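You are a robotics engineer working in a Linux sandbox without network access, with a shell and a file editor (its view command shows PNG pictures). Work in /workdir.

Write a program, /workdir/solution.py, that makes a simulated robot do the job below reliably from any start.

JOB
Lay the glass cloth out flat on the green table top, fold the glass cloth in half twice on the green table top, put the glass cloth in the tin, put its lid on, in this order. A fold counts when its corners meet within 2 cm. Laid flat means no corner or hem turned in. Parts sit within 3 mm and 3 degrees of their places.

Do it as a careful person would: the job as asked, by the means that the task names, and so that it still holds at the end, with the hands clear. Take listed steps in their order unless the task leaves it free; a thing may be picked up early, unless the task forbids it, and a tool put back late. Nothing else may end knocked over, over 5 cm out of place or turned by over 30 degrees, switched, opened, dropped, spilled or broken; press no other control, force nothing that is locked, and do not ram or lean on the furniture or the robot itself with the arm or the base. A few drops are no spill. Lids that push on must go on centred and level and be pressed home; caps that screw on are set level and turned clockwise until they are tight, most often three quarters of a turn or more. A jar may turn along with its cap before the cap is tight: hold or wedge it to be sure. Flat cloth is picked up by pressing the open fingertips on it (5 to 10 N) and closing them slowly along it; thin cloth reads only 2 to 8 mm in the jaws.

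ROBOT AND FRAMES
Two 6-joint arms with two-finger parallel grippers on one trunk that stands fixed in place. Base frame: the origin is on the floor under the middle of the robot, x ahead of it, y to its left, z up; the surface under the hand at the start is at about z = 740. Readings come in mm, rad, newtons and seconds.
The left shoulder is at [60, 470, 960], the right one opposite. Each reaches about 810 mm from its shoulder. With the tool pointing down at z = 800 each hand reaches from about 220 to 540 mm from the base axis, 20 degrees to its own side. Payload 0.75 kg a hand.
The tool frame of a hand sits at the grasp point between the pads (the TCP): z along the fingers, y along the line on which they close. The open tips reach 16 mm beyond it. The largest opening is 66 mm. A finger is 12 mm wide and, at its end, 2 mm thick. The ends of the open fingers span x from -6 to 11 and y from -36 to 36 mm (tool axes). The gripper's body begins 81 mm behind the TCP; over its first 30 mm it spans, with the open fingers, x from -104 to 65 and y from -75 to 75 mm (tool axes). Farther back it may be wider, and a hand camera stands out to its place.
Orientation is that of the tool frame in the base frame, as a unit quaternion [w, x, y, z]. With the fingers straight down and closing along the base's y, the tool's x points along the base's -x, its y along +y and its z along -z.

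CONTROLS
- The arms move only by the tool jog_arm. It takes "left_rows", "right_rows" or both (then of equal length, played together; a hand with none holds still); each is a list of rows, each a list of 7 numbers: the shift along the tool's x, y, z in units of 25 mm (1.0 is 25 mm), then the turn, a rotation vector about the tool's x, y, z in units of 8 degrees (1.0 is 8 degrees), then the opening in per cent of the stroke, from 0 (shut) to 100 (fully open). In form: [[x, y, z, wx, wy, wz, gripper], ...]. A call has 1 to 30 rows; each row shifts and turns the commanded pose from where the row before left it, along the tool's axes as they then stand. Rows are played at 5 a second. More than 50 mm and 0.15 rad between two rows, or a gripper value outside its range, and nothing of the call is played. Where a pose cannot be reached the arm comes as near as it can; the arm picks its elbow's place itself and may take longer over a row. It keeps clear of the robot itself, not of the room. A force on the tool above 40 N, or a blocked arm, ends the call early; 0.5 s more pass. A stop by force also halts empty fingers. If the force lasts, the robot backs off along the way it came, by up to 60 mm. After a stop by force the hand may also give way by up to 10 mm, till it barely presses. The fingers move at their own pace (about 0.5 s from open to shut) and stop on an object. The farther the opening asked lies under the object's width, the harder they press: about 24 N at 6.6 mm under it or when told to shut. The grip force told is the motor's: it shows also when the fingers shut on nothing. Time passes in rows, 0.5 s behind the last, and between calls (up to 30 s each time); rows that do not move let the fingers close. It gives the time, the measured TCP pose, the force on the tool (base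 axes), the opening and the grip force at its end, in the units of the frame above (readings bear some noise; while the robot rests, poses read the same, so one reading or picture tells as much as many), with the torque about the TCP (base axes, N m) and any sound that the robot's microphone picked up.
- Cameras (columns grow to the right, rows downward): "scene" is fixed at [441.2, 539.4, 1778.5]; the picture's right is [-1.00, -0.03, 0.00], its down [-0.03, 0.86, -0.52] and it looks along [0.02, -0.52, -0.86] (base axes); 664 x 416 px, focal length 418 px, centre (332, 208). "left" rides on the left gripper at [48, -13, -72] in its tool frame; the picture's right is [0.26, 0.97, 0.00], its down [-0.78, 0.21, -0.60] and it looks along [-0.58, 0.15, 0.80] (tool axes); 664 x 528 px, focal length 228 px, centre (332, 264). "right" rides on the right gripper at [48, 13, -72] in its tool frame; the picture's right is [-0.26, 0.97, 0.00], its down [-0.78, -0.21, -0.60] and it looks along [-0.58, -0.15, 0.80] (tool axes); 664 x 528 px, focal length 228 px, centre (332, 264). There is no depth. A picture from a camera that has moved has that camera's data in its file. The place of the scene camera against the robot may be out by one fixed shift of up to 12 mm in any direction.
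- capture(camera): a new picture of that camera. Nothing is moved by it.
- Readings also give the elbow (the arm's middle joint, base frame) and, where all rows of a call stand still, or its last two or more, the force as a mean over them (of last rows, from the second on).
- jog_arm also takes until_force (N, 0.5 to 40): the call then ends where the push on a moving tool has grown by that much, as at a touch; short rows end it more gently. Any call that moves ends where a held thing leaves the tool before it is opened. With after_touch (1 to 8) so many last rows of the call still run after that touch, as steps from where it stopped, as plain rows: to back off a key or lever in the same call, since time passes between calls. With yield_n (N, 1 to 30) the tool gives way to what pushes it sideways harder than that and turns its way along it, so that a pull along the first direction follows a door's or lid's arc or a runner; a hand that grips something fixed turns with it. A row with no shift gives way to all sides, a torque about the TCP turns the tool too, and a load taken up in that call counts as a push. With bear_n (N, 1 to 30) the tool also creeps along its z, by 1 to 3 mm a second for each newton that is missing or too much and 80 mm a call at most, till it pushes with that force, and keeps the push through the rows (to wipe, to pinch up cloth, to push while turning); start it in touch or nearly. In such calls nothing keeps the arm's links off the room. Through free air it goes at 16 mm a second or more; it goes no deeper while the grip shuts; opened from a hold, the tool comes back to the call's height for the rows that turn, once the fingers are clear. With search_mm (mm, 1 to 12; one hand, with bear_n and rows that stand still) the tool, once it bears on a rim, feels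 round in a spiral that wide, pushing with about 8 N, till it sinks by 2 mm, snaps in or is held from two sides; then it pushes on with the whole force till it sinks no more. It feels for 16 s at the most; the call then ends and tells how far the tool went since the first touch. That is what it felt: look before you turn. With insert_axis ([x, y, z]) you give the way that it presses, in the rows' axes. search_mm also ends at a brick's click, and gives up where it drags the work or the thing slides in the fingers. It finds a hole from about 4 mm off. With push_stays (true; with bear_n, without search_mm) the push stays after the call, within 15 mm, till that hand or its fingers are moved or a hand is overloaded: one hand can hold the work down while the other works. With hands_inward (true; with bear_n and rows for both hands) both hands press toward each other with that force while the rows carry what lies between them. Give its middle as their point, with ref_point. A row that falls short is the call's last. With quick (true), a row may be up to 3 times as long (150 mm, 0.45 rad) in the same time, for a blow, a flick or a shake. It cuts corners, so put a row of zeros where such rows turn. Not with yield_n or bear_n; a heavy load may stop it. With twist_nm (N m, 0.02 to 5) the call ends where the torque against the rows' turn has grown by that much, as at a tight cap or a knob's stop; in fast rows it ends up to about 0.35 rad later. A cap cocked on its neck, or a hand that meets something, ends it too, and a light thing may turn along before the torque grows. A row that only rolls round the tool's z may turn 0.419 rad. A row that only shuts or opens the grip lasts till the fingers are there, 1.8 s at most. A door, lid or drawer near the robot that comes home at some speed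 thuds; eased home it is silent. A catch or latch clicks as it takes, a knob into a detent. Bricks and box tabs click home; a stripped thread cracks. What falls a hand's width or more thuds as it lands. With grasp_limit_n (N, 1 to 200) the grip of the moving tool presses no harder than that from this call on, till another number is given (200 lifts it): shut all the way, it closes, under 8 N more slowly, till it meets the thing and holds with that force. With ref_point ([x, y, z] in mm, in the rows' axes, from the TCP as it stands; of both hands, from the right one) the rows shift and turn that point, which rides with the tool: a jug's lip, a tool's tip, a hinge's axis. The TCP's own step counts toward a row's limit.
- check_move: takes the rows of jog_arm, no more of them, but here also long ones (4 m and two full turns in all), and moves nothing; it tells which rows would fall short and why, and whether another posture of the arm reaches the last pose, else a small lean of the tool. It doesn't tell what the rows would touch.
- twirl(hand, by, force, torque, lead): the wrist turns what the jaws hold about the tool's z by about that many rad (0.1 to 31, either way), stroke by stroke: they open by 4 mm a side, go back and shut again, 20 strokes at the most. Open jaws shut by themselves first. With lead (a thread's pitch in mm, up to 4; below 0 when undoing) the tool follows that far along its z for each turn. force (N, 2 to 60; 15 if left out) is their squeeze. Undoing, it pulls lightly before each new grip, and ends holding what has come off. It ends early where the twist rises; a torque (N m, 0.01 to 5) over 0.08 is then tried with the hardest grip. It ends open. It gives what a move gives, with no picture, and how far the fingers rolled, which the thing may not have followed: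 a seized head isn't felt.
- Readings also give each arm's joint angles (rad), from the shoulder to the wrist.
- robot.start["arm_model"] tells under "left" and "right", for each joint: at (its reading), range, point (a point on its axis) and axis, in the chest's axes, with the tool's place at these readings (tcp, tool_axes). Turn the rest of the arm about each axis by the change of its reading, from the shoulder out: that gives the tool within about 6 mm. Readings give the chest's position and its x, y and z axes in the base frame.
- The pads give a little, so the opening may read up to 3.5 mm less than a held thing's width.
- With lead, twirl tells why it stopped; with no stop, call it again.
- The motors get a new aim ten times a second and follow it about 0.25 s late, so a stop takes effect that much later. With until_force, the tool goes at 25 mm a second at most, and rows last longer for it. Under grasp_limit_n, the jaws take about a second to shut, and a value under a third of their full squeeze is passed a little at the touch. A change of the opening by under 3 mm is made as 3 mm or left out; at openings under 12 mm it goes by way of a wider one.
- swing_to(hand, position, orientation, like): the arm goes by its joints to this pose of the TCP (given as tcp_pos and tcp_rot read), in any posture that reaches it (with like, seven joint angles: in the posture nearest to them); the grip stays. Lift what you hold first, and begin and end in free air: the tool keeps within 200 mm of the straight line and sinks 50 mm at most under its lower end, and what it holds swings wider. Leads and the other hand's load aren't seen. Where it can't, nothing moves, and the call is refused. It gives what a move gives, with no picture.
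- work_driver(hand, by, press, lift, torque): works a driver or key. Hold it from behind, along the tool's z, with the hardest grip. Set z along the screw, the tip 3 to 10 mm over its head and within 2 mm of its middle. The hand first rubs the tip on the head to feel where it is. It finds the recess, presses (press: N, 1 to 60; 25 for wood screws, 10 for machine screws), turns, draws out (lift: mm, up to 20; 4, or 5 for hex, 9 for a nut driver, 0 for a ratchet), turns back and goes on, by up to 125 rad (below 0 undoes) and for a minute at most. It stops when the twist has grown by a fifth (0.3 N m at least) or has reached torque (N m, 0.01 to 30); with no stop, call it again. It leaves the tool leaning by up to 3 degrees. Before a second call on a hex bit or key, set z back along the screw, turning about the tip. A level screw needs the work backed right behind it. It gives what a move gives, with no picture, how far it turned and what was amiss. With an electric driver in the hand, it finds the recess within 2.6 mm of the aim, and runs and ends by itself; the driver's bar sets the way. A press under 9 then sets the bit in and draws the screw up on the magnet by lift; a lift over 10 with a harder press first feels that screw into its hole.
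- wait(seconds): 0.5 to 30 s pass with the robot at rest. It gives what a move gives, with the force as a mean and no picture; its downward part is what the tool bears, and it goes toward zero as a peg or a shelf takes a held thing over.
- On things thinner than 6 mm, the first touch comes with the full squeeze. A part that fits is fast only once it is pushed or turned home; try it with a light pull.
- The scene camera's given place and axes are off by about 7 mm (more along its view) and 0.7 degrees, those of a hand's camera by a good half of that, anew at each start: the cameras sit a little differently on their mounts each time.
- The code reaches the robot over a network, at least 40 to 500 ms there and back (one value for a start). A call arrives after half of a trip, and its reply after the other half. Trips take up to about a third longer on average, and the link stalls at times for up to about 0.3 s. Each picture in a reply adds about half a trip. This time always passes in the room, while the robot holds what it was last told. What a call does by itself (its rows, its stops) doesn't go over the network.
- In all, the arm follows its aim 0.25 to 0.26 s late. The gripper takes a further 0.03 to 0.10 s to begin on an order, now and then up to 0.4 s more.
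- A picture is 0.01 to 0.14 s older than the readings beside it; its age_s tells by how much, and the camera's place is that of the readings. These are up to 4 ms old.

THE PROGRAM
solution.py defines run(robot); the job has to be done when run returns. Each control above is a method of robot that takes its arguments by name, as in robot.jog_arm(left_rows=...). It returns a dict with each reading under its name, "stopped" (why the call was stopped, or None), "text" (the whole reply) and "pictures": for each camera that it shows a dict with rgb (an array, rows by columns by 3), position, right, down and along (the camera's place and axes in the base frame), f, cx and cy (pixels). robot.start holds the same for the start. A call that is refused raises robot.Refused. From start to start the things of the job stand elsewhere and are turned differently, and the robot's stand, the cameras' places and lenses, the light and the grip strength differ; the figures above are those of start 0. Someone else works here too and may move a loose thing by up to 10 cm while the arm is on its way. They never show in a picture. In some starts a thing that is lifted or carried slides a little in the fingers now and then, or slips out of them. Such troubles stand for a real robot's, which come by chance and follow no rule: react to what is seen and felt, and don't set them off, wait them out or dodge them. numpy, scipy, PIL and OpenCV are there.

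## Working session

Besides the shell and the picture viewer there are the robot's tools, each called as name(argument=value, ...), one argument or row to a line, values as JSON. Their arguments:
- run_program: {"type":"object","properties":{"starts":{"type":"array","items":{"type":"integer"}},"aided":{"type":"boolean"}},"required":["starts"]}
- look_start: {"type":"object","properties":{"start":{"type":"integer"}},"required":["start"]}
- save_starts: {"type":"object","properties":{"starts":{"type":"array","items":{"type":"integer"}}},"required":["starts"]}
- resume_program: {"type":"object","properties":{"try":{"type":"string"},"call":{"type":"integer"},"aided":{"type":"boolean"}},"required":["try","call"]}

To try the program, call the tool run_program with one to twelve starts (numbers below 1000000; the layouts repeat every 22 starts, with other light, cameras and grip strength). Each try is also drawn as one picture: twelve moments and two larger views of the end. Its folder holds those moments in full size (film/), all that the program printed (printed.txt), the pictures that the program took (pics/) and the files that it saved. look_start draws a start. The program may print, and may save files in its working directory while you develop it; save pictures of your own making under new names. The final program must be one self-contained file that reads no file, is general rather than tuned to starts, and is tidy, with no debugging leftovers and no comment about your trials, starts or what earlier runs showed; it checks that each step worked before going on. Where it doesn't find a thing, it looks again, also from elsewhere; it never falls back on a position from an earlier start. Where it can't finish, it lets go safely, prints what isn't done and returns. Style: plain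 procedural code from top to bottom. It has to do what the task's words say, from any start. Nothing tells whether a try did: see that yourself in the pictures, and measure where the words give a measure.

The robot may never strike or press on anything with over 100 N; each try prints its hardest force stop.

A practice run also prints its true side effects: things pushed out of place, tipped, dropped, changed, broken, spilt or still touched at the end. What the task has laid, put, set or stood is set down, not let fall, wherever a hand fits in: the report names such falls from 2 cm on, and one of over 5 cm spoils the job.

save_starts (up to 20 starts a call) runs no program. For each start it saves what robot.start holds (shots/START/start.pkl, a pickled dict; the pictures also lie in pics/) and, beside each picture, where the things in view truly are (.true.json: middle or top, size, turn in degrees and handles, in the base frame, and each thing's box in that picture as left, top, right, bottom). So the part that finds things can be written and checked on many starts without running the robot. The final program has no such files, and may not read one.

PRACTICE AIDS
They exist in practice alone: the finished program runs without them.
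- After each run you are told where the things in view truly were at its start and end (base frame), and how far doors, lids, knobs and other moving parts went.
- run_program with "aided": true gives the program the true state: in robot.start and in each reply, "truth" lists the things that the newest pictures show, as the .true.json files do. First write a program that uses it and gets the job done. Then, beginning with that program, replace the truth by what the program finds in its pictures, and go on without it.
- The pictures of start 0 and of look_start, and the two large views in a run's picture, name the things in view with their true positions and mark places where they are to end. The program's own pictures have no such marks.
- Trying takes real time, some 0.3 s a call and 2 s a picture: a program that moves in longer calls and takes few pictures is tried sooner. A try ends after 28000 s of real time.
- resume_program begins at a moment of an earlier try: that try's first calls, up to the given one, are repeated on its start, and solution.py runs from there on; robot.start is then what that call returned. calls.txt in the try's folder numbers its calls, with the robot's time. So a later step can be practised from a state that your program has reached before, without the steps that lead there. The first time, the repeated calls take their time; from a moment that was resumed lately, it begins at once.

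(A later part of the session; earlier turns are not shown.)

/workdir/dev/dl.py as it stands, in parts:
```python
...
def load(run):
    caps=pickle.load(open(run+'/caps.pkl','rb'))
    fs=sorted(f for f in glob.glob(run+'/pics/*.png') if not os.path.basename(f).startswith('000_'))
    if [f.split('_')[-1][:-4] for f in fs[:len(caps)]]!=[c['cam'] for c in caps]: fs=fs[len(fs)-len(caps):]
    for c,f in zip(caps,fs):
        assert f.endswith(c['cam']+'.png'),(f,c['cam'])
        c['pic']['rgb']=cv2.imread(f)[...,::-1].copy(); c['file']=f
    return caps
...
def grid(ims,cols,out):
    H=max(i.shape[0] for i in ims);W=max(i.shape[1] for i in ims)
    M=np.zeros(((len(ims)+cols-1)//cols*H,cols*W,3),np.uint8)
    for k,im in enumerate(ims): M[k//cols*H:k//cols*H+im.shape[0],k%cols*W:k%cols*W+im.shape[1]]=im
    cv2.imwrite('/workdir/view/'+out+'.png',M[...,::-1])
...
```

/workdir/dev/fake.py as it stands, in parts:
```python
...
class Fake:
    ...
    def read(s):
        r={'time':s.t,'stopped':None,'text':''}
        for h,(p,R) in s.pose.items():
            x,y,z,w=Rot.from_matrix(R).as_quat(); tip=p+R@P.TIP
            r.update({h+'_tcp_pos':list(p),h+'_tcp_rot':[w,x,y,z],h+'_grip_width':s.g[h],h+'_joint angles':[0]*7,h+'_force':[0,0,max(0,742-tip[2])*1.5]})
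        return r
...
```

```bash
cd /workdir; cat > /tmp/z1.py <<'E'
import sys,re,glob; sys.path.insert(0,'/workdir/dev')
import dl,cv2,numpy as np, sol
ims=[]
for d in sorted(glob.glob('/workdir/runs/056_start*')):
    L=open(d+'/log.txt').read()
    m=re.search(r'^ *([\d.]+) ENDS lifted (\w) top \((.*?)\) \((.*?)\)',L,re.M)
    if not m: continue
    t=float(m[1]); caps=dl.load(d); h={'l':'left','r':'right'}[m[2]]
    cs=[c for c in caps if c['cam']==h and c['read']['time']>=t-.06]
    c=cs[0]; im=c['pic']['rgb']
    im=cv2.resize(im[190:320,290:370],None,fx=4,fy=4,interpolation=cv2.INTER_CUBIC)
    cv2.putText(im,'%s z %s %s'%(d.split('start')[1],m[3].split()[2],m[4].split()[2]),(2,18),0,.6,(0,0,255),2); ims.append(im)
dl.grid(ims,5,'a')
E
python3 /tmp/z1.py; python3 dev/w3.py 054 055
```

```text
055:73 r n1 top 0 bot 3 | pair0  3 z  1  1 | g 2.70 taken z  7  5 | end upper [ 2  3 12]     under [ 7  2 20]     hp  9 lp  5 max  20 xy   9
054:58 l n1 top 0 bot 1 | pair0  3 z  3  1 | g 2.60 taken z  8  7 | end upper [-29   5  13]  under [-10   8  15]  hp 19 lp 10 max  33 xy  31
055:76 l n1 top 1 bot 2 | pair0  3 z  4  1 | g 2.70 taken z 32 11 | end upper [-11   0   8]  under [ 9 -1  8]     hp 20 lp  2 max  20 xy  20
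055:84 l n1 top 2 bot 3 | pair0  3 z  5  3 | g 3.0 taken z 28 17 | end upper [-21   5  11]  under [-6  7  9]     hp 15 lp  2 max  25 xy  23
054:48 l n1 top 1 bot 2 | pair0  4 z  3  1 | g 3.4 taken z 11  4 | end upper [-20   1  18]  under [-14  -6  15]  hp 10 lp  9 max  27 xy  21
055:74 r n1 top 0 bot 3 | pair0  5 z  6  4 | g 3.4 taken z 33 10 | end upper [-12 -13  18]  under [ 5 -4 12]     hp 20 lp  2 max  23 xy  19
054:49 r n4 top 1 bot 0 | pair0  5 z  6  1 | g 2.70 taken z 21 11 | end upper [-44  -9  14]  under [-23  -9  19]  hp 22 lp  8 max  47 xy  46
055:72 l n1 top 1 bot 2 | pair0  6 z  6  1 | g 2.40 taken z 30 12 | end upper [ -8 -12  11]  under [ 5 -6  4]     hp 16 lp  3 max  18 xy  15
055:83 l n1 top 1 bot 2 | pair0  6 z  3  1 | g 2.40 taken z  8  8 | end upper [-5 -5  9]     under [  6 -16  15]  hp 17 lp  3 max  22 xy  17
054:42 l n1 top 1 bot 2 | pair0  6 z  6  1 | g 6.0 taken z 10  6 | end upper [-3 -4 17]     under [ 1 -5 14]     hp  5 lp  3 max  17 xy   6
055:77 l n1 top 1 bot 2 | pair0  8 z  7 11 | g 2.60 taken z 13 18 | end upper [-1  3  6]     under [ 7 -8 15]     hp 17 lp 25 max  25 xy  25
055:75 l n1 top 1 bot 2 | pair0 10 z  8  1 | g 2.20 taken z 23 10 | end upper [-10  -4  15]  under [ 3 -5  8]     hp 16 lp  6 max  16 xy  14
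054:44 l n1 top 1 bot 2 | pair0 10 z 11  1 | g 3.7 taken z 35 15 | end upper [ 1 -5 12]     under [ 4 -9  4]     hp  9 lp  6 max  12 xy  11
054:47 l n1 top 2 bot 1 | pair0 11 z 14  4 | g 2.20 taken z 28  7 | end upper [-34  14  13]  under [ 8 23  5]     hp 44 lp 40 max  48 xy  46
055:79 l n1 top 1 bot 2 | pair0 12 z 13  1 | g 4.1 taken z 23  6 | end upper [ 0  4 15]     under [5 2 3]        hp 14 lp  5 max  16 xy   8
054:45 l n1 top 1 bot 2 | pair0 13 z  5  4 | g 4.1 taken z 24 17 | end upper [-4  1  7]     under [-7  0  5]     hp  4 lp 29 max  29 xy  29
055:77 l n1 top 1 bot 2 | pair0 15 z 18  5 | g 2.20 taken z 29 22 | end upper [ -7 -13  10]  under [ 24 -18   1]  hp 34 lp  2 max  34 xy  32
054:57 l n1 top 1 bot 2 | pair0 18 z 18  1 | g 2.90 taken z 35  5 | end upper [-24  10  19]  under [18  9  1]     hp 47 lp  2 max  47 xy  43
055:85 l n1 top 1 bot 2 | pair0 19 z 15  1 | g 6.9 taken z 24  8 | end upper [14 -8 15]     under [ 21 -11   4]  hp 13 lp  2 max  25 xy  25
054:43 l n1 top 1 bot 2 | pair0 20 z 18  1 | g 3.0 taken z 36  7 | end upper [-7  0 19]     under [1 3 3]        hp 19 lp 18 max  21 xy  18
055:78 l n1 top 1 bot 2 | pair0 21 z 23  7 | g 2.20 taken z 35 17 | end upper [ 12 -14   6]  under [ 22 -17   1]  hp 12 lp  5 max  30 xy  30
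054:46 l n1 top 1 bot 2 | pair0 23 z 21  4 | g 3.5 taken z 32  4 | end upper [-7 -2 19]     under [ 2 -3  4]     hp 18 lp  2 max  20 xy   9
```

View /workdir/view/a.png

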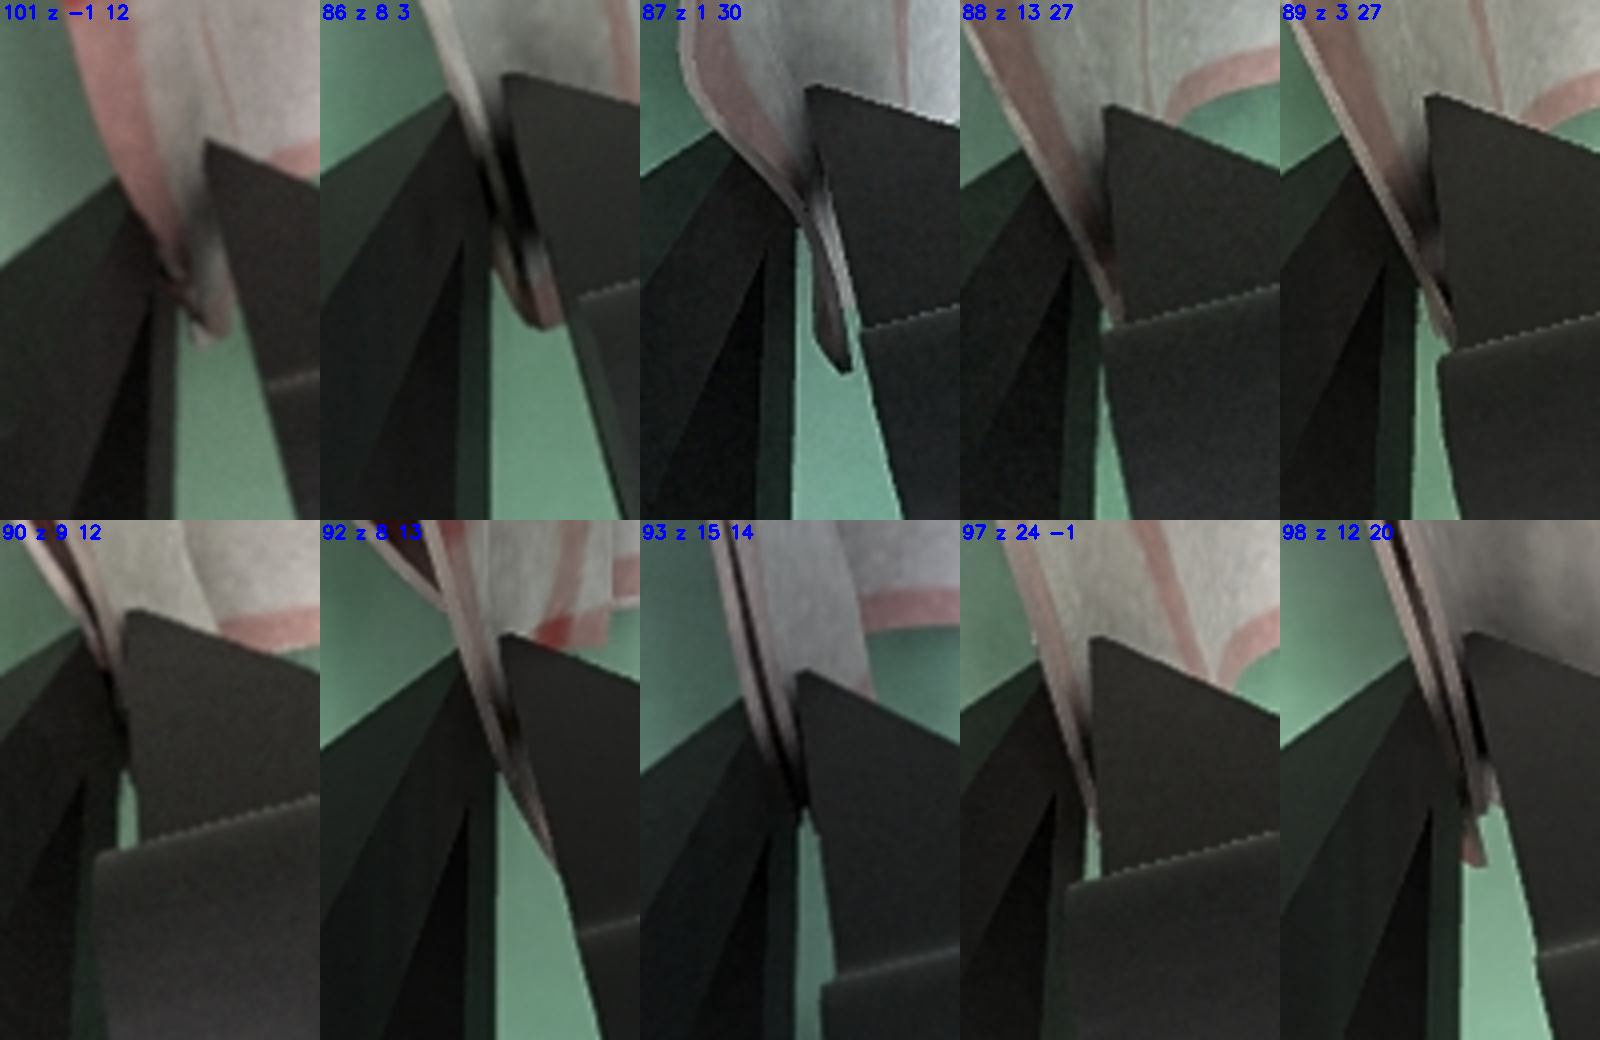

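```bash
cd /workdir; for d in 054_start44 054_start57 054_start43 054_start46 055_start76 055_start74 055_start72 055_start78 055_start79 056_start88 056_start86 056_start90 056_start92 056_start93 056_start98 056_start101; do echo == $d; grep -E "ENDS (taken|laid|up|pressed|done)" runs/$d/log.txt | head -5 | sed 's/low.*tip/tip/; s/ref.*g/g/' | cut -c1-120; done; grep -n "def ends" -A22 dev/dbg.py
```

```text
== 054_start44
316.4 ENDS taken l top (-6 7 7) (-4 3 27) tip (0 0 0) g (3.7 5.9)
336.1 ENDS laid l top (-47 -8 21) (-35 -8 37) tip (-45 -17 17) g (3.7 5.6)
340.3 ENDS up l top (-6 -7 21) (2 -8 4) tip (-19 -16 58) g (27.6 27.6)
348.6 ENDS pressed l top (-6 -6 21) (2 -9 3) tip (-63 -21 6) g (11.8 11.8)
355.8 ENDS done l top (1 -5 12) (4 -9 4) tip (-30 19 86) g (64.8 64.8)
== 054_start57
307.3 ENDS taken l top (-2 16 -2) (-1 15 28) tip (0 0 0) g (2.90 4.2)
321.1 ENDS laid l top (-50 -6 15) (-33 -6 39) tip (-48 -23 18) g (2.90 4.0)
324.1 ENDS up l top (-42 2 26) (-12 -6 47) tip (-25 -17 48) g (27.7 27.9)
328.9 ENDS pressed l top (-30 4 24) (16 10 1) tip (-64 -23 8) g (12.0 12.0)
333.3 ENDS done l top (-24 10 19) (18 10 1) tip (-35 12 73) g (64.4 57.2)
== 054_start43
355.9 ENDS taken l top (-7 7 -3) (-7 5 26) tip (0 0 0) g (3.0 2.60)
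374.2 ENDS laid l top (-58 2 14) (-43 -2 37) tip (-51 -7 18) g (3.0 2.60)
378.1 ENDS up l top (-20 0 24) (2 4 3) tip (-26 -8 61) g (28.0 27.5)
387.4 ENDS pressed l top (-22 -1 24) (2 3 3) tip (-66 -9 8) g (12.0 11.5)
393.7 ENDS done l top (-8 0 19) (2 4 3) tip (-32 33 83) g (65.1 65.3)
== 054_start46
320.0 ENDS taken l top (-3 14 1) (-2 12 29) tip (0 0 0) g (3.5 3.0)
335.4 ENDS laid l top (-46 -4 17) (-28 -6 39) tip (-41 -18 17) g (3.5 3.0)
338.5 ENDS up l top (-20 -10 25) (1 -4 6) tip (-19 -11 46) g (27.5 28.0)
343.9 ENDS pressed l top (-20 -9 25) (2 -4 6) tip (-60 -17 3) g (11.5 12.0)
349.6 ENDS done l top (-7 -2 19) (2 -4 4) tip (-32 23 73) g (65.5 59.8)
== 055_start76
317.9 ENDS taken l top (6 8 0) (6 5 21) tip (0 0 0) g (2.70 5.4)
334.3 ENDS laid l top (-40 -14 19) (-29 -16 36) tip (-47 -20 19) g (2.70 5.4)
338.0 ENDS up l top (-12 2 11) (6 -2 7) tip (-19 -14 59) g (27.5 28.4)
345.0 ENDS pressed l top (-11 0 11) (8 -2 8) tip (-62 -20 5) g (11.6 12.2)
350.7 ENDS done l top (-11 0 8) (9 -2 8) tip (-35 18 85) g (60.5 52.4)
== 055_start74
264.8 ENDS taken r top (2 16 22) (4 7 -1) tip (0 0 0) g (3.4 2.30)
280.2 ENDS laid r top (-32 6 30) (-44 -8 13) tip (-45 -17 16) g (3.2 2.30)
283.4 ENDS up r top (4 -7 15) (-16 -16 20) tip (-18 -15 56) g (28.3 28.3)
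290.1 ENDS pressed r top (4 -6 15) (-16 -16 20) tip (-65 -18 6) g (12.2 12.2)
295.2 ENDS done r top (5 -4 12) (-12 -14 18) tip (-32 21 82) g (65.0 48.4)
== 055_start72
303.8 ENDS taken l top (3 9 8) (4 7 26) tip (0 0 0) g (2.40 3.0)
323.6 ENDS laid l top (-32 -6 24) (-22 -8 37) tip (-41 -17 18) g (2.40 3.0)
327.6 ENDS up l top (-13 -10 11) (5 -7 5) tip (-15 -10 49) g (28.5 28.2)
334.1 ENDS pressed l top (-10 -12 13) (6 -6 5) tip (-61 -17 5) g (12.5 12.3)
341.2 ENDS done l top (-8 -12 11) (5 -6 4) tip (-35 19 74) g (57.9 55.4)
== 055_start78
250.0 ENDS taken l top (0 4 8) (1 0 26) tip (0 0 0) g (2.20 6.7)
264.6 ENDS laid l top (-28 -12 24) (-18 -14 38) tip (-35 -15 18) g (2.20 4.2)
267.7 ENDS up l top (0 -14 12) (18 -18 1) tip (-7 -13 56) g (28.3 28.0)
274.0 ENDS pressed l top (0 -14 12) (18 -16 1) tip (-51 -21 7) g (12.3 12.3)
278.6 ENDS done l top (12 -14 6) (22 -18 1) tip (-23 21 83) g (61.9 57.1)
== 055_start79
216.9 ENDS taken l top (-6 22 -3) (-4 13 14) tip (0 0 0) g (4.1 6.1)
233.4 ENDS laid l top (-36 2 17) (-26 -8 32) tip (-31 -21 18) g (4.1 5.8)
236.8 ENDS up l top (-10 4 19) (4 0 8) tip (-2 -21 61) g (28.1 27.8)
243.9 ENDS pressed l top (-12 4 20) (4 0 9) tip (-51 -22 8) g (11.9 11.6)
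249.6 ENDS done l top (0 4 15) (6 2 3) tip (-24 18 86) g (55.7 50.2)
== 056_start88
406.1 ENDS taken r top (-6 6 13) (-5 10 27) tip (0 0 0) g (2.30 4.1)
420.8 ENDS laid r top (-24 -4 27) (-16 0 38) tip (-27 -11 16) g (2.30 3.8)
423.8 ENDS up r top (-4 -6 25) (18 -2 13) tip (-3 -6 57) g (28.4 27.8)
430.2 ENDS pressed r top (-5 -4 24) (18 -3 14) tip (-43 -14 5) g (12.5 11.9)
434.9 ENDS done r top (6 -4 19) (20 -1 7) tip (-16 25 85) g (62.6 49.6)
== 056_start86
275.6 ENDS taken r top (-2 14 9) (-1 10 4) tip (0 0 0) g (3.2 4.2)
292.7 ENDS laid r top (-28 2 24) (-32 -2 20) tip (-30 -13 17) g (2.90 3.8)
296.4 ENDS up r top (15 3 13) (0 -2 16) tip (-1 -12 56) g (28.0 27.9)
303.9 ENDS pressed r top (16 4 13) (2 0 16) tip (-52 -10 0) g (12.0 11.8)
309.8 ENDS done r top (16 5 11) (2 4 16) tip (-22 23 81) g (62.4 53.1)
== 056_start90
335.9 ENDS taken r top (-2 11 9) (2 20 14) tip (0 0 0) g (3.0 4.4)
357.1 ENDS laid r top (-25 -2 23) (-21 8 22) tip (-28 -16 18) g (3.0 3.9)
361.1 ENDS up r top (0 1 16) (2 2 8) tip (5 -14 56) g (28.1 27.9)
368.6 ENDS pressed r top (0 2 17) (2 2 9) tip (-50 -17 5) g (12.1 11.7)
374.9 ENDS done r top (2 3 9) (4 2 5) tip (-26 19 81) g (54.5 43.2)
== 056_start92
254.4 ENDS taken r top (0 9 7) (2 25 12) tip (0 0 0) g (2.50 5.2)
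267.9 ENDS laid r top (-30 -8 19) (-24 8 16) tip (-33 -18 14) g (2.50 4.8)
271.0 ENDS up r top (-20 -2 16) (-10 4 18) tip (2 -14 56) g (27.5 27.9)
276.9 ENDS pressed r top (-20 -2 13) (-9 2 18) tip (-49 -20 3) g (11.5 11.8)
281.0 ENDS done r top (-16 0 10) (-4 3 11) tip (-25 17 82) g (51.2 49.6)
== 056_start93
300.2 ENDS taken r top (2 4 15) (3 6 15) tip (0 0 0) g (1.90 3.0)
320.6 ENDS laid r top (-24 -7 32) (-23 -5 30) tip (-32 -13 19) g (1.90 2.70)
324.0 ENDS up r top (10 -19 4) (12 -12 2) tip (-2 -10 55) g (28.1 27.7)
331.2 ENDS pressed r top (10 -16 4) (11 -10 1) tip (-54 -15 4) g (12.2 11.8)
336.9 ENDS done r top (18 -16 3) (20 -16 1) tip (-24 23 81) g (57.4 47.1)
== 056_start98
257.9 ENDS taken r top (5 17 12) (6 4 20) tip (0 0 0) g (2.50 4.0)
277.2 ENDS laid r top (-28 0 26) (-23 -12 32) tip (-40 -17 16) g (2.50 3.8)
281.2 ENDS up r top (-15 4 15) (3 -1 11) tip (-13 -10 48) g (27.5 27.7)
287.7 ENDS pressed r top (-17 4 17) (2 -2 12) tip (-61 -18 4) g (11.5 11.9)
295.3 ENDS done r top (-14 4 10) (4 0 11) tip (-36 21 71) g (55.6 52.9)
== 056_start101
253.2 ENDS taken r top (-1 10 -1) (-2 -1 11) tip (0 0 0) g (4.5 5.3)
271.0 ENDS laid r top (-29 2 17) (-23 -8 29) tip (-30 -8 18) g (2.80 5.1)
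274.8 ENDS up r top (-7 2 21) (7 1 16) tip (-4 -5 56) g (27.8 28.1)
282.4 ENDS pressed r top (-6 2 22) (6 1 16) tip (-51 -9 6) g (11.9 12.1)
288.7 ENDS done r top (2 6 15) (8 4 12) tip (-20 32 82) g (65.1 51.8)
75:def ends(tag,spots=None):
76-    hand=state["free"]; c=true_cloth(tag,True)
77-    if c is None: return
78-    if tag=='taken': _D['near']=list(np.argsort(distance(c[:,:2],spots[hand]['place']))[:2])
79-    near=_D['near']; far=[i for i in range(4) if i not in near]; tip=pose_of(hand)[0]; m=[1,SIDE[hand],1]
80-    ref=at(c[far,:2].mean(axis=0),TABLE) if tag not in('taken','lifted') else tip
81-    f=lambda p:((p-ref)*m).round().astype(int).tolist()
82-    note('ENDS',tag,hand[0],'top',*[f(c[i]) for i in near],'low',*[f(c[i]) for i in far],'hp %.0f lp %.0f'%(distance(*c[near]),distance(*c[far])),'max %.0f xy %.0f'%(max(distance(a,b) for a in c for b in c),max(distance(a[:2],b[:2]) for a in c for b in c)),'tip',f(tip),'ref',ref.round().astype(int).tolist(),'g',[grip_width(h) for h in (hand,OTHER[hand])])
83-    if tag in("up","done","back"): snap(hand)
```

```bash
cd /workdir; cat > /tmp/z2.py <<'E'
import re,glob,numpy as np
rows=[]
for d in sorted(glob.glob('/workdir/runs/05[456]_start*')):
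    L=open(d+'/log.txt').read().split('\n'); cur={}
    for l in L:
        if ' ROUND ' in l: cur={'reb':0,'dep':[]}
        if 'REBITE' in l: cur['rl']=cur.get('rl','')+l.split('REBITE')[1]
        m=re.search(r' depth (\w+) ([\d.-]+)',l)
        if m: cur[m[1]]=float(m[2])
        m=re.search(r'ENDS (\w+) (\w) top \((.*?)\) \((.*?)\) low.*tip \((.*?)\) ref \((.*?)\) g \((.*?)\)',l)
        if m:
            cur[m[1]]=[np.array(m[k].split(),float) for k in (3,4,5,6,7)]; cur['h']={'l':'left','r':'right'}[m[2]]
            if m[1]=='done' and 'laid' in cur:
                a,b=sorted(cur['done'][:2],key=lambda p:p[0]); tip=cur['laid'][2][0]; h=cur['h']
                mid=(a[0]+b[0])/2 if a[0]>-55 else b[0]-7
                rows.append((d[-11:],h[0],cur.get('rl','').count(h),cur.get(h),cur['taken'][4][0],cur['laid'][4][0],cur['laid'][3][0],cur.get('aim'),tip,a[0],b[0],mid-tip))
        m=re.search(r'AIM ([\d.]+)',l)
        if m: cur['aim']=float(m[1])
for r in sorted(rows,key=lambda r:(r[1],r[2],r[-1])): print(*r)
E
python3 /tmp/z2.py
```

```text
054_start58 l 0 12.1 2.6 2.5 440.0 39.8 -37.0 -30.0 -10.0 17.0
055_start84 l 0 7.7 3.0 2.8 432.0 34.5 -31.0 -22.0 -6.0 17.0
055_start77 l 0 10.1 2.6 2.6 427.0 35.2 -26.0 -2.0 8.0 29.0
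055_start75 l 0 6.8 2.2 2.2 431.0 36.7 -35.0 -10.0 4.0 32.0
054_start47 l 0 13.9 2.2 2.2 415.0 52.1 -47.0 -34.0 8.0 34.0
055_start79 l 0 9.3 4.1 4.1 434.0 34.1 -31.0 0.0 6.0 34.0
054_start46 l 0 11.0 3.5 3.5 424.0 46.4 -41.0 -7.0 2.0 38.5
055_start72 l 0 10.1 2.4 2.4 438.0 36.8 -41.0 -8.0 5.0 39.5
054_start45 l 0 14.2 4.1 3.1 426.0 48.9 -49.0 -8.0 -4.0 43.0
054_start42 l 0 10.2 6.0 4.4 428.0 46.2 -45.0 -3.0 1.0 44.0
054_start57 l 0 15.2 2.9 2.9 420.0 50.5 -48.0 -24.0 18.0 45.0
054_start44 l 0 8.7 3.7 3.7 428.0 46.1 -45.0 1.0 4.0 47.5
054_start43 l 0 15.2 3.0 3.0 414.0 52.8 -51.0 -8.0 2.0 48.0
055_start77 l 0 6.4 2.2 2.2 425.0 42.1 -43.0 -8.0 24.0 51.0
055_start85 l 0 8.0 6.9 6.3 428.0 36.8 -33.0 14.0 22.0 51.0
055_start78 l 0 9.9 2.2 2.2 434.0 36.0 -35.0 12.0 22.0 52.0
054_start48 l 1 9.6 3.4 3.4 426.0 48.3 -47.0 -20.0 -14.0 30.0
055_start83 l 1 10.5 2.4 2.4 433.0 34.9 -32.0 -6.0 6.0 32.0
055_start76 l 1 8.1 2.7 2.7 437.0 38.3 -47.0 -11.0 9.0 46.0
054_start49 r 0 12.8 2.7 2.6 409.0 57.3 -58.0 -44.0 -24.0 24.0
056_start90 r 0 6.7 3.0 3.0 443.0 28.3 -28.0 2.0 4.0 31.0
056_start89 r 0 10.4 3.2 3.1 426.0 32.9 -27.0 -72.0 18.0 38.0
056_start86 r 0 6.4 3.2 2.9 438.0 30.2 -30.0 2.0 16.0 39.0
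056_start88 r 0 7.2 2.3 2.3 420.0 36.6 -27.0 6.0 20.0 40.0
056_start97 r 0 9.3 2.8 2.5 444.0 29.7 -34.0 -70.0 23.0 50.0
056_start93 r 0 6.6 1.9 1.9 447.0 28.4 -32.0 18.0 20.0 51.0
056_start87 r 0 8.8 3.4 3.4 428.0 34.4 -33.0 -90.0 30.0 56.0
056_start92 r 1 6.5 2.5 2.5 431.0 33.2 -33.0 -16.0 -4.0 23.0
056_start98 r 1 8.6 2.5 2.5 436.0 34.3 -40.0 -14.0 4.0 35.0
055_start73 r 1 10.0 2.7 2.4 432.0 34.6 -32.0 2.0 8.0 37.0
055_start74 r 1 9.8 3.4 3.2 444.0 34.6 -45.0 -12.0 5.0 41.5
56_start101 r 2 8.1 4.5 2.8 437.0 31.4 -30.0 2.0 8.0 35.0
```

```bash
cd /workdir; cat > /tmp/z3.py <<'E'
import sys; sys.path.insert(0,'/workdir/dev')
import dl,cv2,numpy as np,glob,re
ims=[]
for s,ks in ((91,(1,2,4,6,9)),(88,(2,3,4,5,6)),(82,(2,3,4,5,6))):
    fs=sorted(glob.glob('/workdir/runs/056_start%d/d*_round.png'%s))
    for k in ks:
        im=cv2.imread(fs[k])[:,:,::-1].copy(); im=cv2.resize(im,(400,400)); cv2.putText(im,'%d %d'%(s,k),(2,18),0,.6,(255,255,0),2); ims.append(im)
dl.grid(ims,5,'a')
E
python3 /tmp/z3.py; for s in 88 82; do grep -E "flat\?|lay " runs/056_start$s/log.txt | uniq | cut -c1-150; done; grep " lay " runs/056_start91/log.txt
```

```text
 30.8 flat? ()
 63.5 flat? ()
100.3 lay 700.0 268.0
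121.6 flat? ([387.0 353.4 330.2 336.8] [-19.6 9.2 6.2 3.5] [20.7 0.77 2.57 38.4])
147.2 lay 173.3 610.0
162.8 flat? ([359.0 353.6 360.3 361.6] [7.5 9.7 4.7 20.5] [2.56 1.27 1.65 1.12])
193.2 lay 700.0 268.0
208.8 flat? ([383.2 340.4 338.2 376.7] [-21.5 9.8 4.0 8.4] [30.9 1.04 1.79 56.9])
237.4 lay 173.3 610.0
252.3 flat? ([358.8 349.8 359.4 361.6] [4.1 11.6 7.9 27.4] [1.91 1.05 2.13 3.3])
283.4 lay 700.0 268.0
299.3 flat? ([357.4 349.8 357.8 361.2] [3.5 12.8 6.9 15.0] [1.82 1.94 1.46 1.35])
363.2 flat? ()
384.4 flat? ()
 31.6 flat? ()
 69.2 flat? ()
109.5 lay 660.0 268.0
124.8 flat? ()
124.8 flat? ([352.1 360.7 350.9 319.6] [2.46 6.1 3.0 7.1] [4.3 1.16 4.4 1.43])
154.3 lay 660.0 268.0
170.8 flat? ()
170.8 flat? ([357.7 364.2 352.1 319.7] [4.6 21.6 3.6 7.0] [4.7 1.18 4.0 1.13])
179.0 flat? ()
179.0 flat? ([357.7 364.5 351.9 319.6] [4.7 22.0 3.3 7.2] [5.4 1.14 4.0 1.17])
205.7 lay 172.2 610.0
221.3 flat? ()
249.7 lay 660.0 268.0
265.9 flat? ([352.2 356.5 349.5 349.1] [7.0 17.1 15.3 6.8] [3.7 3.6 2.83 2.75])
297.6 lay 172.2 610.0
320.5 flat? ()
351.2 lay 660.0 268.0
367.3 flat? ([339.6 352.5 358.3 352.8] [7.2 7.9 15.2 9.5] [4.0 5.8 3.6 2.05])
408.7 flat? ()
 63.0 lay 700.0 268.0
108.0 lay 169.0 610.0
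149.5 lay 169.0 610.0
195.2 lay 169.0 610.0
235.8 lay 169.0 610.0
276.5 lay 169.0 610.0
321.7 lay 169.0 610.0
367.2 lay 169.0 610.0
407.8 lay 169.0 610.0
```

View /workdir/view/a.png

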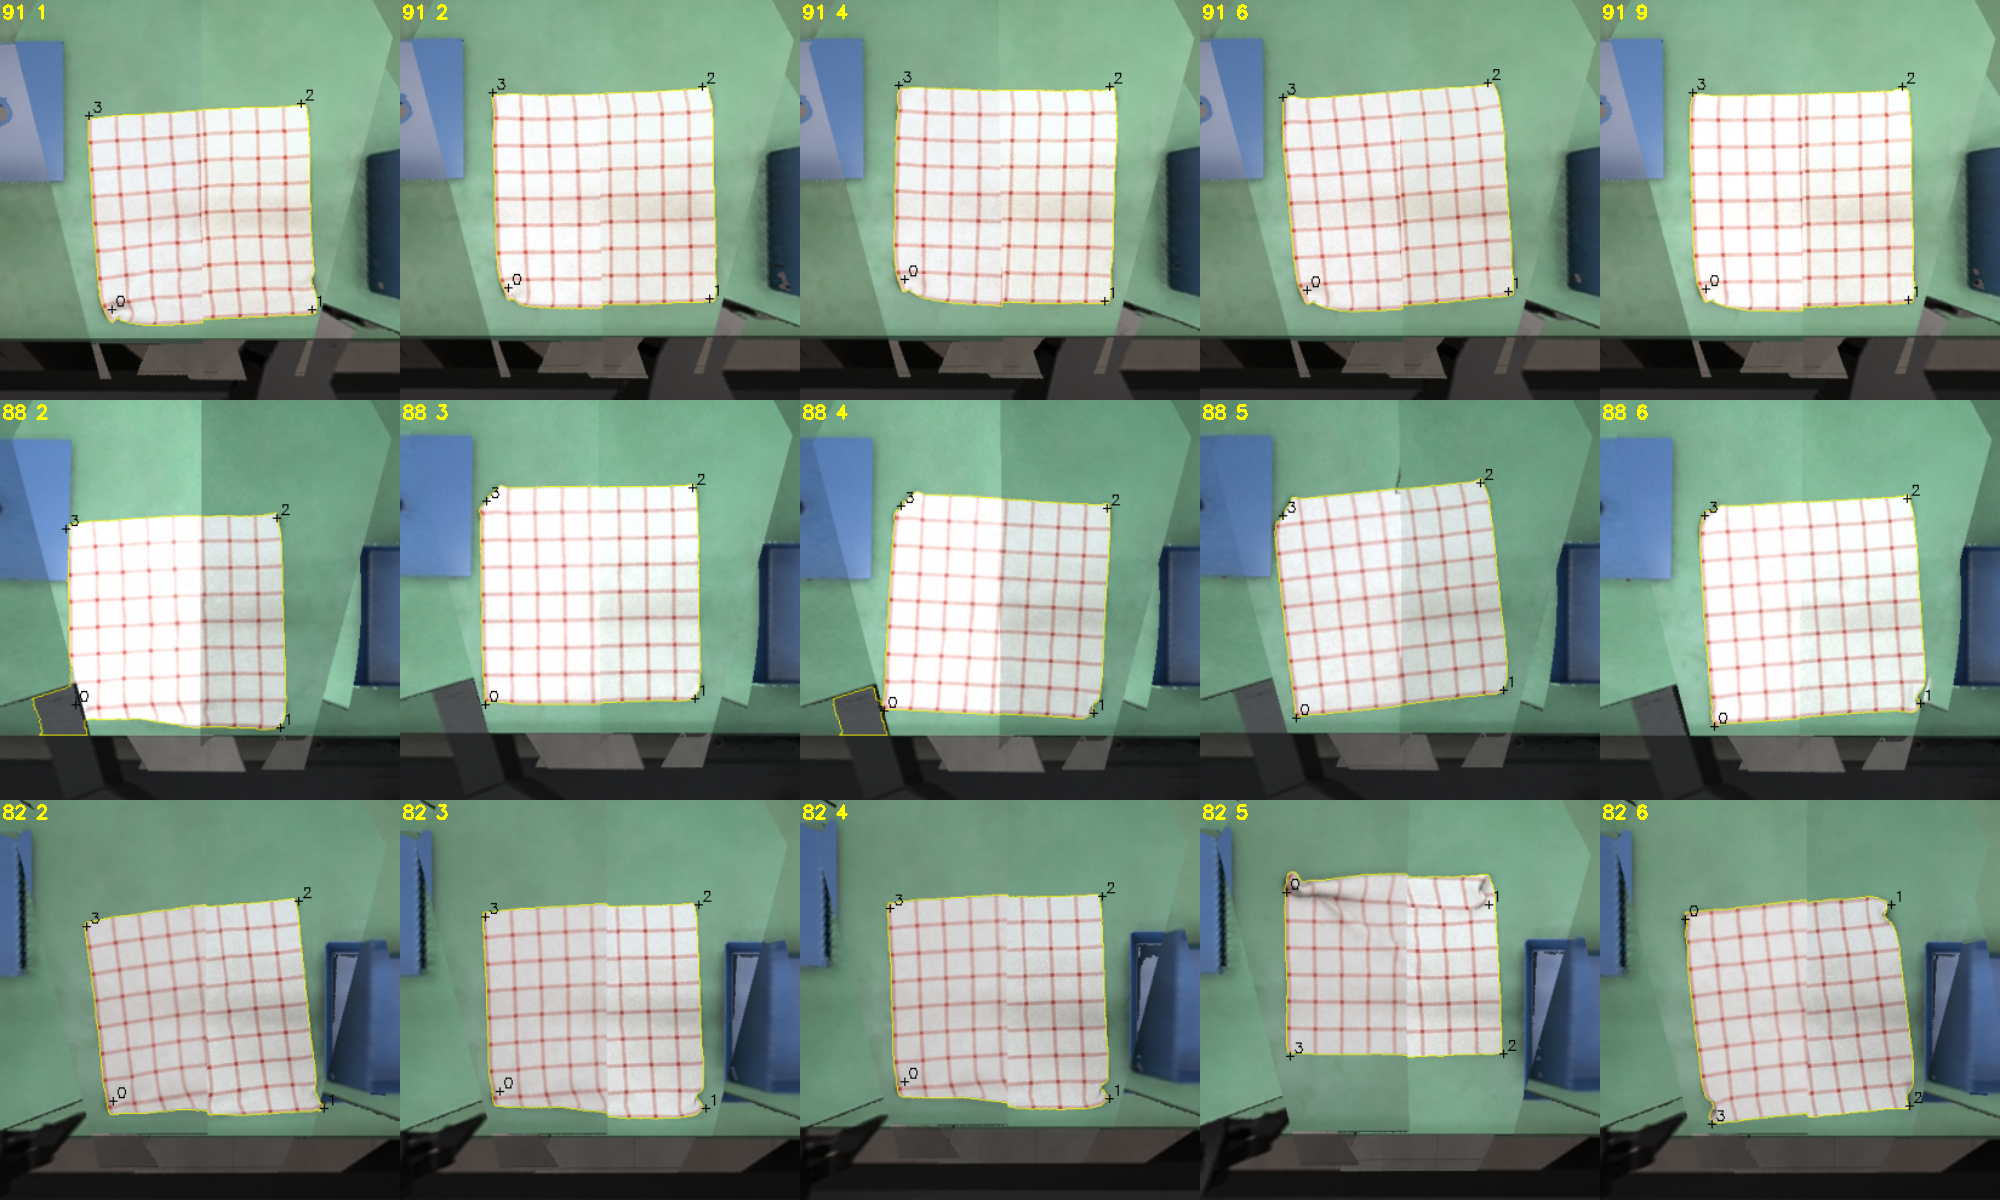

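```bash
cd /workdir; cat dev/parts/p2.py
```

```text
# ---------------------------------------------------------------- pictures

def colour_classes(shot):
    """Sort the pixels into green table, blue tinware and white or red cloth.

    The tin's pale lining is told from cloth by a narrower margin, which holds only in the tin.
    """
    smooth = cv2.GaussianBlur(shot["rgb"].astype(np.float32), (0, 0), 0.7)
    log = np.log(smooth + 6)
    green = log[..., 1] - (log[..., 0] + log[..., 2]) / 2
    blue = log[..., 2] - log[..., 0]
    table = (green > 0.14) & (smooth[..., 1] > 70)
    if shot["camera"] not in state["table colour"] or table.mean() > 0.2:
        state["table colour"][shot["camera"]] = [
            np.median(channel[table]) for channel in (green, blue, smooth[..., 1])]
    green0, blue0, light = state["table colour"][shot["camera"]]
    shot["smooth"], shot["light"] = smooth, light
    shot["green"] = (green > green0 - 0.11) & (smooth[..., 1] > 0.2 * light)
    shot["blue"] = ~shot["green"] & (blue > blue0 + 0.14) & (smooth[..., 2] > 0.12 * light)
    shot["white"] = ~shot["green"] & (blue < blue0 + 0.06) & (smooth.max(axis=2) > 0.55 * light)
    shot["lining"] = (blue > blue0 - 0.025) & (smooth[..., 2] > 0.4 * light)
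    red = log[..., 0] - log[..., 1]
    shot["red"] = np.clip(red - np.median(red[shot["white"]]) if shot["white"].any() else red, 0, 0.5)


def prepare(camera, picture):
    shot = {"camera": camera, "rgb": picture["rgb"], "f": picture["f"],
            "centre": np.array([picture["cx"], picture["cy"]], float),
            "position": np.array(picture["position"], float),
            "axes": np.array([picture[k] for k in ("right", "down", "along")], float).T}
    colour_classes(shot)
    if camera in HANDS:
        shot["tcp"], shot["tool"] = read_pose(camera)
        shot["lines"] = joint_lines(camera, shot["tcp"], shot["tool"])
        if grip_width(camera) > 60:
            measure_mount(shot)
    return shot


def snap(camera):
    reply = state["robot"].capture(camera=camera)
    record(camera, reply)  #D
    return prepare(camera, reply["pictures"][camera])


def camera_pose(shot):
    """The calibrated place and axes of the camera that took the picture."""
    camera = shot["camera"]
    offsets = state["offsets"][camera]
    if camera == "scene":
        turn = cv2.Rodrigues(np.radians(offsets[3:]))[0]
        return shot["position"] + offsets[:3], turn @ shot["axes"]
    turn, shift = misalignment(shot["lines"], offsets)
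    position = shot["position"] + shot["tool"] @ state["mount"][camera]
    return turn @ position + shift, turn @ shot["axes"]


def project(shot, points, camera=None):
    position, axes = camera or camera_pose(shot)
    seen = (points - position) @ axes
    return seen[..., :2] / np.maximum(seen[..., 2:], 1.0) * shot["f"] + shot["centre"]


def on_plane(shot, pixels, z):
    """Where the rays through these pixels meet the level plane at height z."""
    position, axes = camera_pose(shot)
    flat = (np.atleast_2d(pixels) - shot["centre"]) / shot["f"]
    rays = np.c_[flat, np.ones(len(flat))] @ axes.T
    return position[:2] + rays[:, :2] * (z - position[2]) / np.minimum(rays[:, 2:], -0.05)


def measure_mount(shot):
    """Learn how the camera sits on its hand from the open fingertips in the picture."""
    hand = shot["camera"]
    half = grip_width(hand) / 2 + 0.5
    tips = shot["tcp"] + np.array([[8.6, half, 16.7], [8.6, -half, 16.7]]) @ shot["tool"].T

    def seen_with(mount):
        return project(shot, tips, (shot["position"] + shot["tool"] @ mount, shot["axes"]))

    nominal, found = seen_with(np.zeros(3)), []
    for pixel, opposite in zip(nominal, nominal[::-1]):
        left, top = (pixel - 32).astype(int)
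        window = shot["smooth"][top:top + 65, left:left + 65].max(axis=2)
        dark, bright = np.percentile(window, [6, 65])
        if dark > 0.6 * bright:
            return
        rows, cols = np.nonzero(largest_blob(window < (dark + bright) / 2))
        end = np.argmax(0.6 * np.sign(opposite[0] - pixel[0]) * cols - rows)
        if min(cols[end], rows[end], 64 - cols[end]) < 3:
            return
        found.append([left + cols[end] + 0.5, top + rows[end] + 0.5])
    fit = least_squares(lambda mount: (seen_with(mount) - found).ravel(), np.zeros(3))
    if np.abs(fit.fun).max() < 2 and np.linalg.norm(fit.x) < 14:
        state["mounts seen"][hand].append(fit.x)
        state["mount"][hand] = np.median(state["mounts seen"][hand], axis=0)


def largest_blob(mask):
    count, labels, stats, _ = cv2.connectedComponentsWithStats(mask.astype(np.uint8))
    return labels == 1 + np.argmax(stats[1:, 4]) if count > 1 else mask


def outlines(mask):
    found, _ = cv2.findContours(mask.astype(np.uint8), cv2.RETR_EXTERNAL, cv2.CHAIN_APPROX_NONE)
    return sorted((c[:, 0] for c in found), key=cv2.contourArea, reverse=True)


def viewpoint(hand, target, standoff, heading=None, low=0):
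    """A pose from which the hand's camera sees the target clear of the fingers."""
    headings = [azimuth(hand, target)] if heading is None else [heading, azimuth(hand, target)]
    for heading in headings:
        for tilt in range(low, 66, 3):
            axes = tool_axes(heading, tilt)
            lens = target - standoff * axes @ unit([-0.085, 0.0, 1.0])
            tip = lens + axes @ (TIP - [48.0, 0.0, -72.0])
            if within_reach(hand, tip, axes):
                return tip, axes, STROKE
    raise Unfinished("a place is too far off to look at")


# ---------------------------------------------------------------- tin and lid

def solid(kind, place, lift=0.0):
    """Corners of the tin or of the lid's plate, standing at place (x, y, yaw)."""
    if kind == "tin":
        quarter, levels = [(TIN_HALF - 4.5, TIN_HALF), (TIN_HALF, TIN_HALF - 4.5)], (TABLE, TIN_RIM)
    else:
        quarter, levels = [(LID_HALF, LID_HALF)], (LID_PLATE - 2, LID_PLATE + 0.5)
    corners = np.array([[sx * x, sy * y, z + lift] for x, y in quarter
                        for sx in (1, -1) for sy in (1, -1) for z in levels])
    return corners @ about_z(place[2]).T + at(place, 0)


def hull_distance(corners, pixels):
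    """Signed distance of each pixel from the convex outline of the corners."""
    hull = corners[cv2.convexHull(corners.astype(np.float32), returnPoints=False)[:, 0]]
    sides = np.roll(hull, -1, axis=0) - hull
    normals = np.c_[sides[:, 1], -sides[:, 0]] / np.linalg.norm(sides, axis=1)[:, None]
    return (pixels @ normals.T - (normals * hull).sum(axis=1)).max(axis=1)


def blue_edge(shot, outline):
    """The parts of a blue blob's outline that border on the table, to a fraction of a pixel."""
    along = np.roll(outline, -4, axis=0) - np.roll(outline, 4, axis=0)
    normals = np.c_[-along[:, 1], along[:, 0]] / (np.linalg.norm(along, axis=1)[:, None] + 1e-9)
    probes = outline[:, None] + np.arange(-3, 4.1, 0.5)[:, None] * normals[:, None]
    rows, cols = probes[..., 1], probes[..., 0]
    blueness = shot["smooth"][..., 2] - shot["smooth"][..., 1]
    profile = map_coordinates(blueness, [rows, cols], order=1, mode="nearest")
    inner, outer = profile[:, :2].mean(axis=1), profile[:, -2:].mean(axis=1)
    on_table = map_coordinates(shot["green"].astype(np.uint8), [rows[:, -1], cols[:, -1]], order=0)
    share = np.clip((profile - outer[:, None]) / (inner - outer + 1e-6)[:, None], 0, 1)
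    edge = outline + (share.sum(axis=1) * 0.5 - 3.25)[:, None] * normals + 0.5
    return edge[(on_table > 0) & (inner - outer > 15)]


def blue_blobs(shot):
    """The outlines of all blue things in the picture, and their edges against the table."""
    blobs = [c for c in outlines(shot["blue"]) if cv2.contourArea(c) > 150]
    return blobs, np.vstack([np.zeros((0, 2))] + [blue_edge(shot, c) for c in blobs])


def shows_knob(shot, place):
    """Whether there is something dark where the knob of a lid at this place would be."""
    def brightness(radius, heights):
        probes = np.array([at(place[:2] + radius * direction(angle), z)
                           for angle in range(0, 360, 30) for z in heights])
        return map_coordinates(shot["smooth"][..., 2], project(shot, probes).T[::-1] - 0.5, order=1)

    note("knob", shot["camera"], place, np.percentile(brightness(6, (756, 764, 772)), 30) / np.median(brightness(45, [751])))  #D
    return np.percentile(brightness(6, (756, 764, 772)), 30) < 0.8 * np.median(brightness(45, [751]))


def find(shot, kind, near=None, lift=0.0):
    """Fit the tin or the lid, raised by lift, to the picture. Returns (place, edge pixels) or None."""
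    top = lift + (TIN_RIM if kind == "tin" else LID_PLATE)
    blobs, edges = blue_blobs(shot)
    best = None
    for blob in blobs[:4]:
        spread = on_plane(shot, blob, top).astype(np.float32)
        middle, size, yaw = cv2.minAreaRect(spread)
        starts = [np.array([*middle, yaw])] if 120 < max(size) < 400 else []
        if near is not None and np.median(square_distance(spread, near)) < 170:
            starts.append(np.array(near, float))
        for place in starts:
            for reach in (190, 165):
                edge = edges[square_distance(on_plane(shot, edges, top), place) < reach]
                if len(edge) < 60:
                    break
                edge = edge[::len(edge) // 150 + 1]
                fit = least_squares(lambda p: hull_distance(project(shot, solid(kind, p, lift)), edge),
                                    place, loss="soft_l1", f_scale=0.5)
                place = fit.x
            else:
                scale = np.linalg.norm(camera_pose(shot)[0] - at(place, top)) / shot["f"]
                misfit = np.percentile(np.abs(fit.fun), 70) * scale
                local = (on_plane(shot, edge, top) - place[:2]) @ about_z(place[2])[:2, :2]
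                sure = 0.1 < np.mean(np.abs(local[:, 0]) > np.abs(local[:, 1])) < 0.9
                if near is None:
                    as_lid = cv2.minAreaRect(on_plane(shot, blob, LID_PLATE).astype(np.float32))[0]
                    likely = (shows_knob(shot, place) or shows_knob(shot, np.array(as_lid))) == (kind == "lid")
                else:
                    likely = np.linalg.norm(place[:2] - near[:2]) < 150
                if sure and likely and misfit < 18 and (best is None or misfit < best[0]):
                    best = (misfit, place, edge[np.abs(fit.fun) * scale < 3 * misfit + 3])
    note("find", shot["camera"], kind, best and best[:2], best and len(best[2]))  #D
    return best and best[1:]


def calibrate():
    """Fit the scene camera's pose and the joints' offsets to all sightings of tin and lid.

    A sighting is a thing at rest with its edges in pictures from several cameras. Returns the misfit for each.
    """
    sightings, cameras = state["sightings"], ("scene",) + HANDS
    spread = np.array([7, 7, 8, 0.45, 0.45, 0.45] + [1.5, 0.6, 0.6, 3.5, 2.5, 4.0] * 2)
    working = {}
    for hand in HANDS:
        tcp = at(state["shoulder"][hand][:2] + 500 * direction(-SIDE[hand] * 40), TABLE + 20)
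        working[hand] = tcp, joint_lines(hand, tcp, tool_axes(0))

    def misfits(values):
        state["offsets"].update(zip(cameras, values[:18].reshape(3, 6)))
        terms = [0.3 * values[:18] / spread]
        for hand, (tcp, lines) in working.items():
            turn, shift = misalignment(lines, state["offsets"][hand])
            terms.append(0.3 * (turn @ tcp + shift - tcp) / 4.0)
        for sighting, place in zip(sightings, values[18:].reshape(-1, 3)):
            sighting["place"] = place
            for shot, edge in sighting["views"]:
                error = hull_distance(project(shot, solid(sighting["kind"], place)), edge)
                terms.append(error / (1 + error ** 2) ** 0.25 * np.sqrt(25 / len(edge)))
        return np.concatenate(terms)

    first = np.concatenate([state["offsets"][c] for c in cameras] + [s["place"] for s in sightings])
    fit = least_squares(misfits, first, max_nfev=25)
    misfits(fit.x)
    note("calibrated", state["offsets"], state["mount"], [s["place"] for s in sightings], fit.cost)  #D
    return fit.cost / len(sightings)


def find_table(shot):
    """The green top's extent: least and greatest x and y."""
    green = cv2.morphologyEx(shot["green"].astype(np.uint8), cv2.MORPH_OPEN, np.ones((5, 5)))
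    rim = on_plane(shot, outlines(green)[0] + 0.5, TABLE)
    return np.percentile(rim, [3, 97], axis=0)
```

```bash
cd /workdir; sed -n 1,110p dev/parts/p4.py; python3 dev/cp.py a 3 0.9 056:88:121.6l 056:88:208.8l 056:88:121.6s
```

```text
# ---------------------------------------------------------------- the lid

def locate(kind):
    """The rough place of the tin or lid: from the scene camera, else from the hands."""
    found = find(snap("scene"), kind)
    if not found:
        park(HANDS)
        found = find(snap("scene"), kind)
    for hand in HANDS:
        for y in (350, 150, -50):
            if not found:
                park([OTHER[hand]])
                travel({hand: viewpoint(hand, np.array([450.0, SIDE[hand] * y, TABLE]), 480)})
                found = find(snap(hand), kind)
    if not found:
        raise Unfinished("the %s is nowhere to be seen" % kind)
    return found[0]


def sight(kind, place, cameras):
    """Measure a thing with several cameras at once and calibrate them against it.

    Returns its place, or None if the first camera does not see it or the views don't agree.
    """
    views = []
    for camera in cameras:
        shot = snap(camera)
        found = find(shot, kind, place)
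        if found:
            views.append((shot, found[1]))
            place = found[0] if camera == cameras[0] else place
        elif camera == cameras[0]:
            return None
    offsets = dict(state["offsets"])
    state["sightings"].append({"kind": kind, "place": place, "views": views})
    if calibrate() > 5:
        state["offsets"], state["sightings"] = offsets, state["sightings"][:-1]
        return None
    true_thing("tin" if kind == "tin" else "tin lid")  #D
    return state["sightings"][-1]["place"]


def measure_lid(hand, place):
    """Look at the lid from above with one hand and from the side with the other."""
    for _ in range(3):
        target = at(place, LID_PLATE)
        travel({hand: viewpoint(hand, target, 400),
                OTHER[hand]: viewpoint(OTHER[hand], target, 560, low=39)})
        seen = sight("lid", place, (hand, OTHER[hand], "scene"))
        if seen is not None:
            return seen
        place = locate("lid")
    raise Unfinished("the lid cannot be measured")


def measure_tin(place):
    for _ in range(3):
        travel({"right": viewpoint("right", at(place, TIN_RIM), 380)})
        seen = sight("tin", place, ("right",))
        if seen is not None and np.linalg.norm(seen[:2] - place[:2]) < 45:
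            state["tin"] = seen
            return
        place = locate("tin") if seen is None else seen
    raise Unfinished("the tin cannot be measured")


def holds_knob(hand):
    return abs(grip_width(hand) - KNOB_WIDTH) < 4.5


def knob_axes(hand, place):
    """The tool axes with which a hand takes the knob of a lid at that place."""
    heading = azimuth(hand, place)
    tilt = least_tilt(hand, at(place, KNOB_TOP), heading, margin=12)
    if tilt is None:
        raise Unfinished("the lid is out of reach")
    return tool_axes(heading, tilt)


def find_knob(shot, near, lift):
    """Where the knob stands, a hole in the blue of a lid raised by lift, or None."""
    knob = np.array([at(KNOB_WIDTH / 2 * direction(angle), z + lift)
                     for angle in range(0, 360, 15) for z in (LID_PLATE, KNOB_TOP)])
    blobs, nesting = cv2.findContours(shot["blue"].astype(np.uint8), cv2.RETR_CCOMP, cv2.CHAIN_APPROX_NONE)
    for blob, (*_, parent) in zip(blobs, nesting[0] if blobs else ()):
        rim = blob[:, 0] + 0.5
        spread = on_plane(shot, rim, (LID_PLATE + KNOB_TOP) / 2 + lift + 2)
        middle, size, _ = cv2.minAreaRect(spread.astype(np.float32))
        if parent >= 0 and 20 < min(size) < 33 and max(size) < 55 and distance(middle, near[:2]) < 90:
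            return least_squares(lambda place: hull_distance(project(shot, knob + at(place, 0)), rim),
                                 middle, loss="soft_l1").x
    return None


def take_knob(hand, place, lift=0.0, goal=None):
    """Grip the lid, which lies lift over the table, by its knob, in the posture for a goal. Returns where it lies."""
    for _ in range(6):
        axes, top = knob_axes(hand, place if goal is None else goal), KNOB_TOP + lift
        travel({hand: (at(place, top + 75), axes, STROKE)})
        shot = snap(hand)
        found, knob = find(shot, "lid", place, lift), find_knob(shot, place, lift)
        true_thing("tin lid"); note("knob at", knob)  #D
        if not found and knob is None:
            place = locate("lid")
            continue
        seen = found[0] if found else place
        if knob is not None and distance(knob, seen[:2]) > 8:
            seen = np.r_[knob, seen[2]]
        place, moved = seen, distance(seen[:2], place[:2])
```

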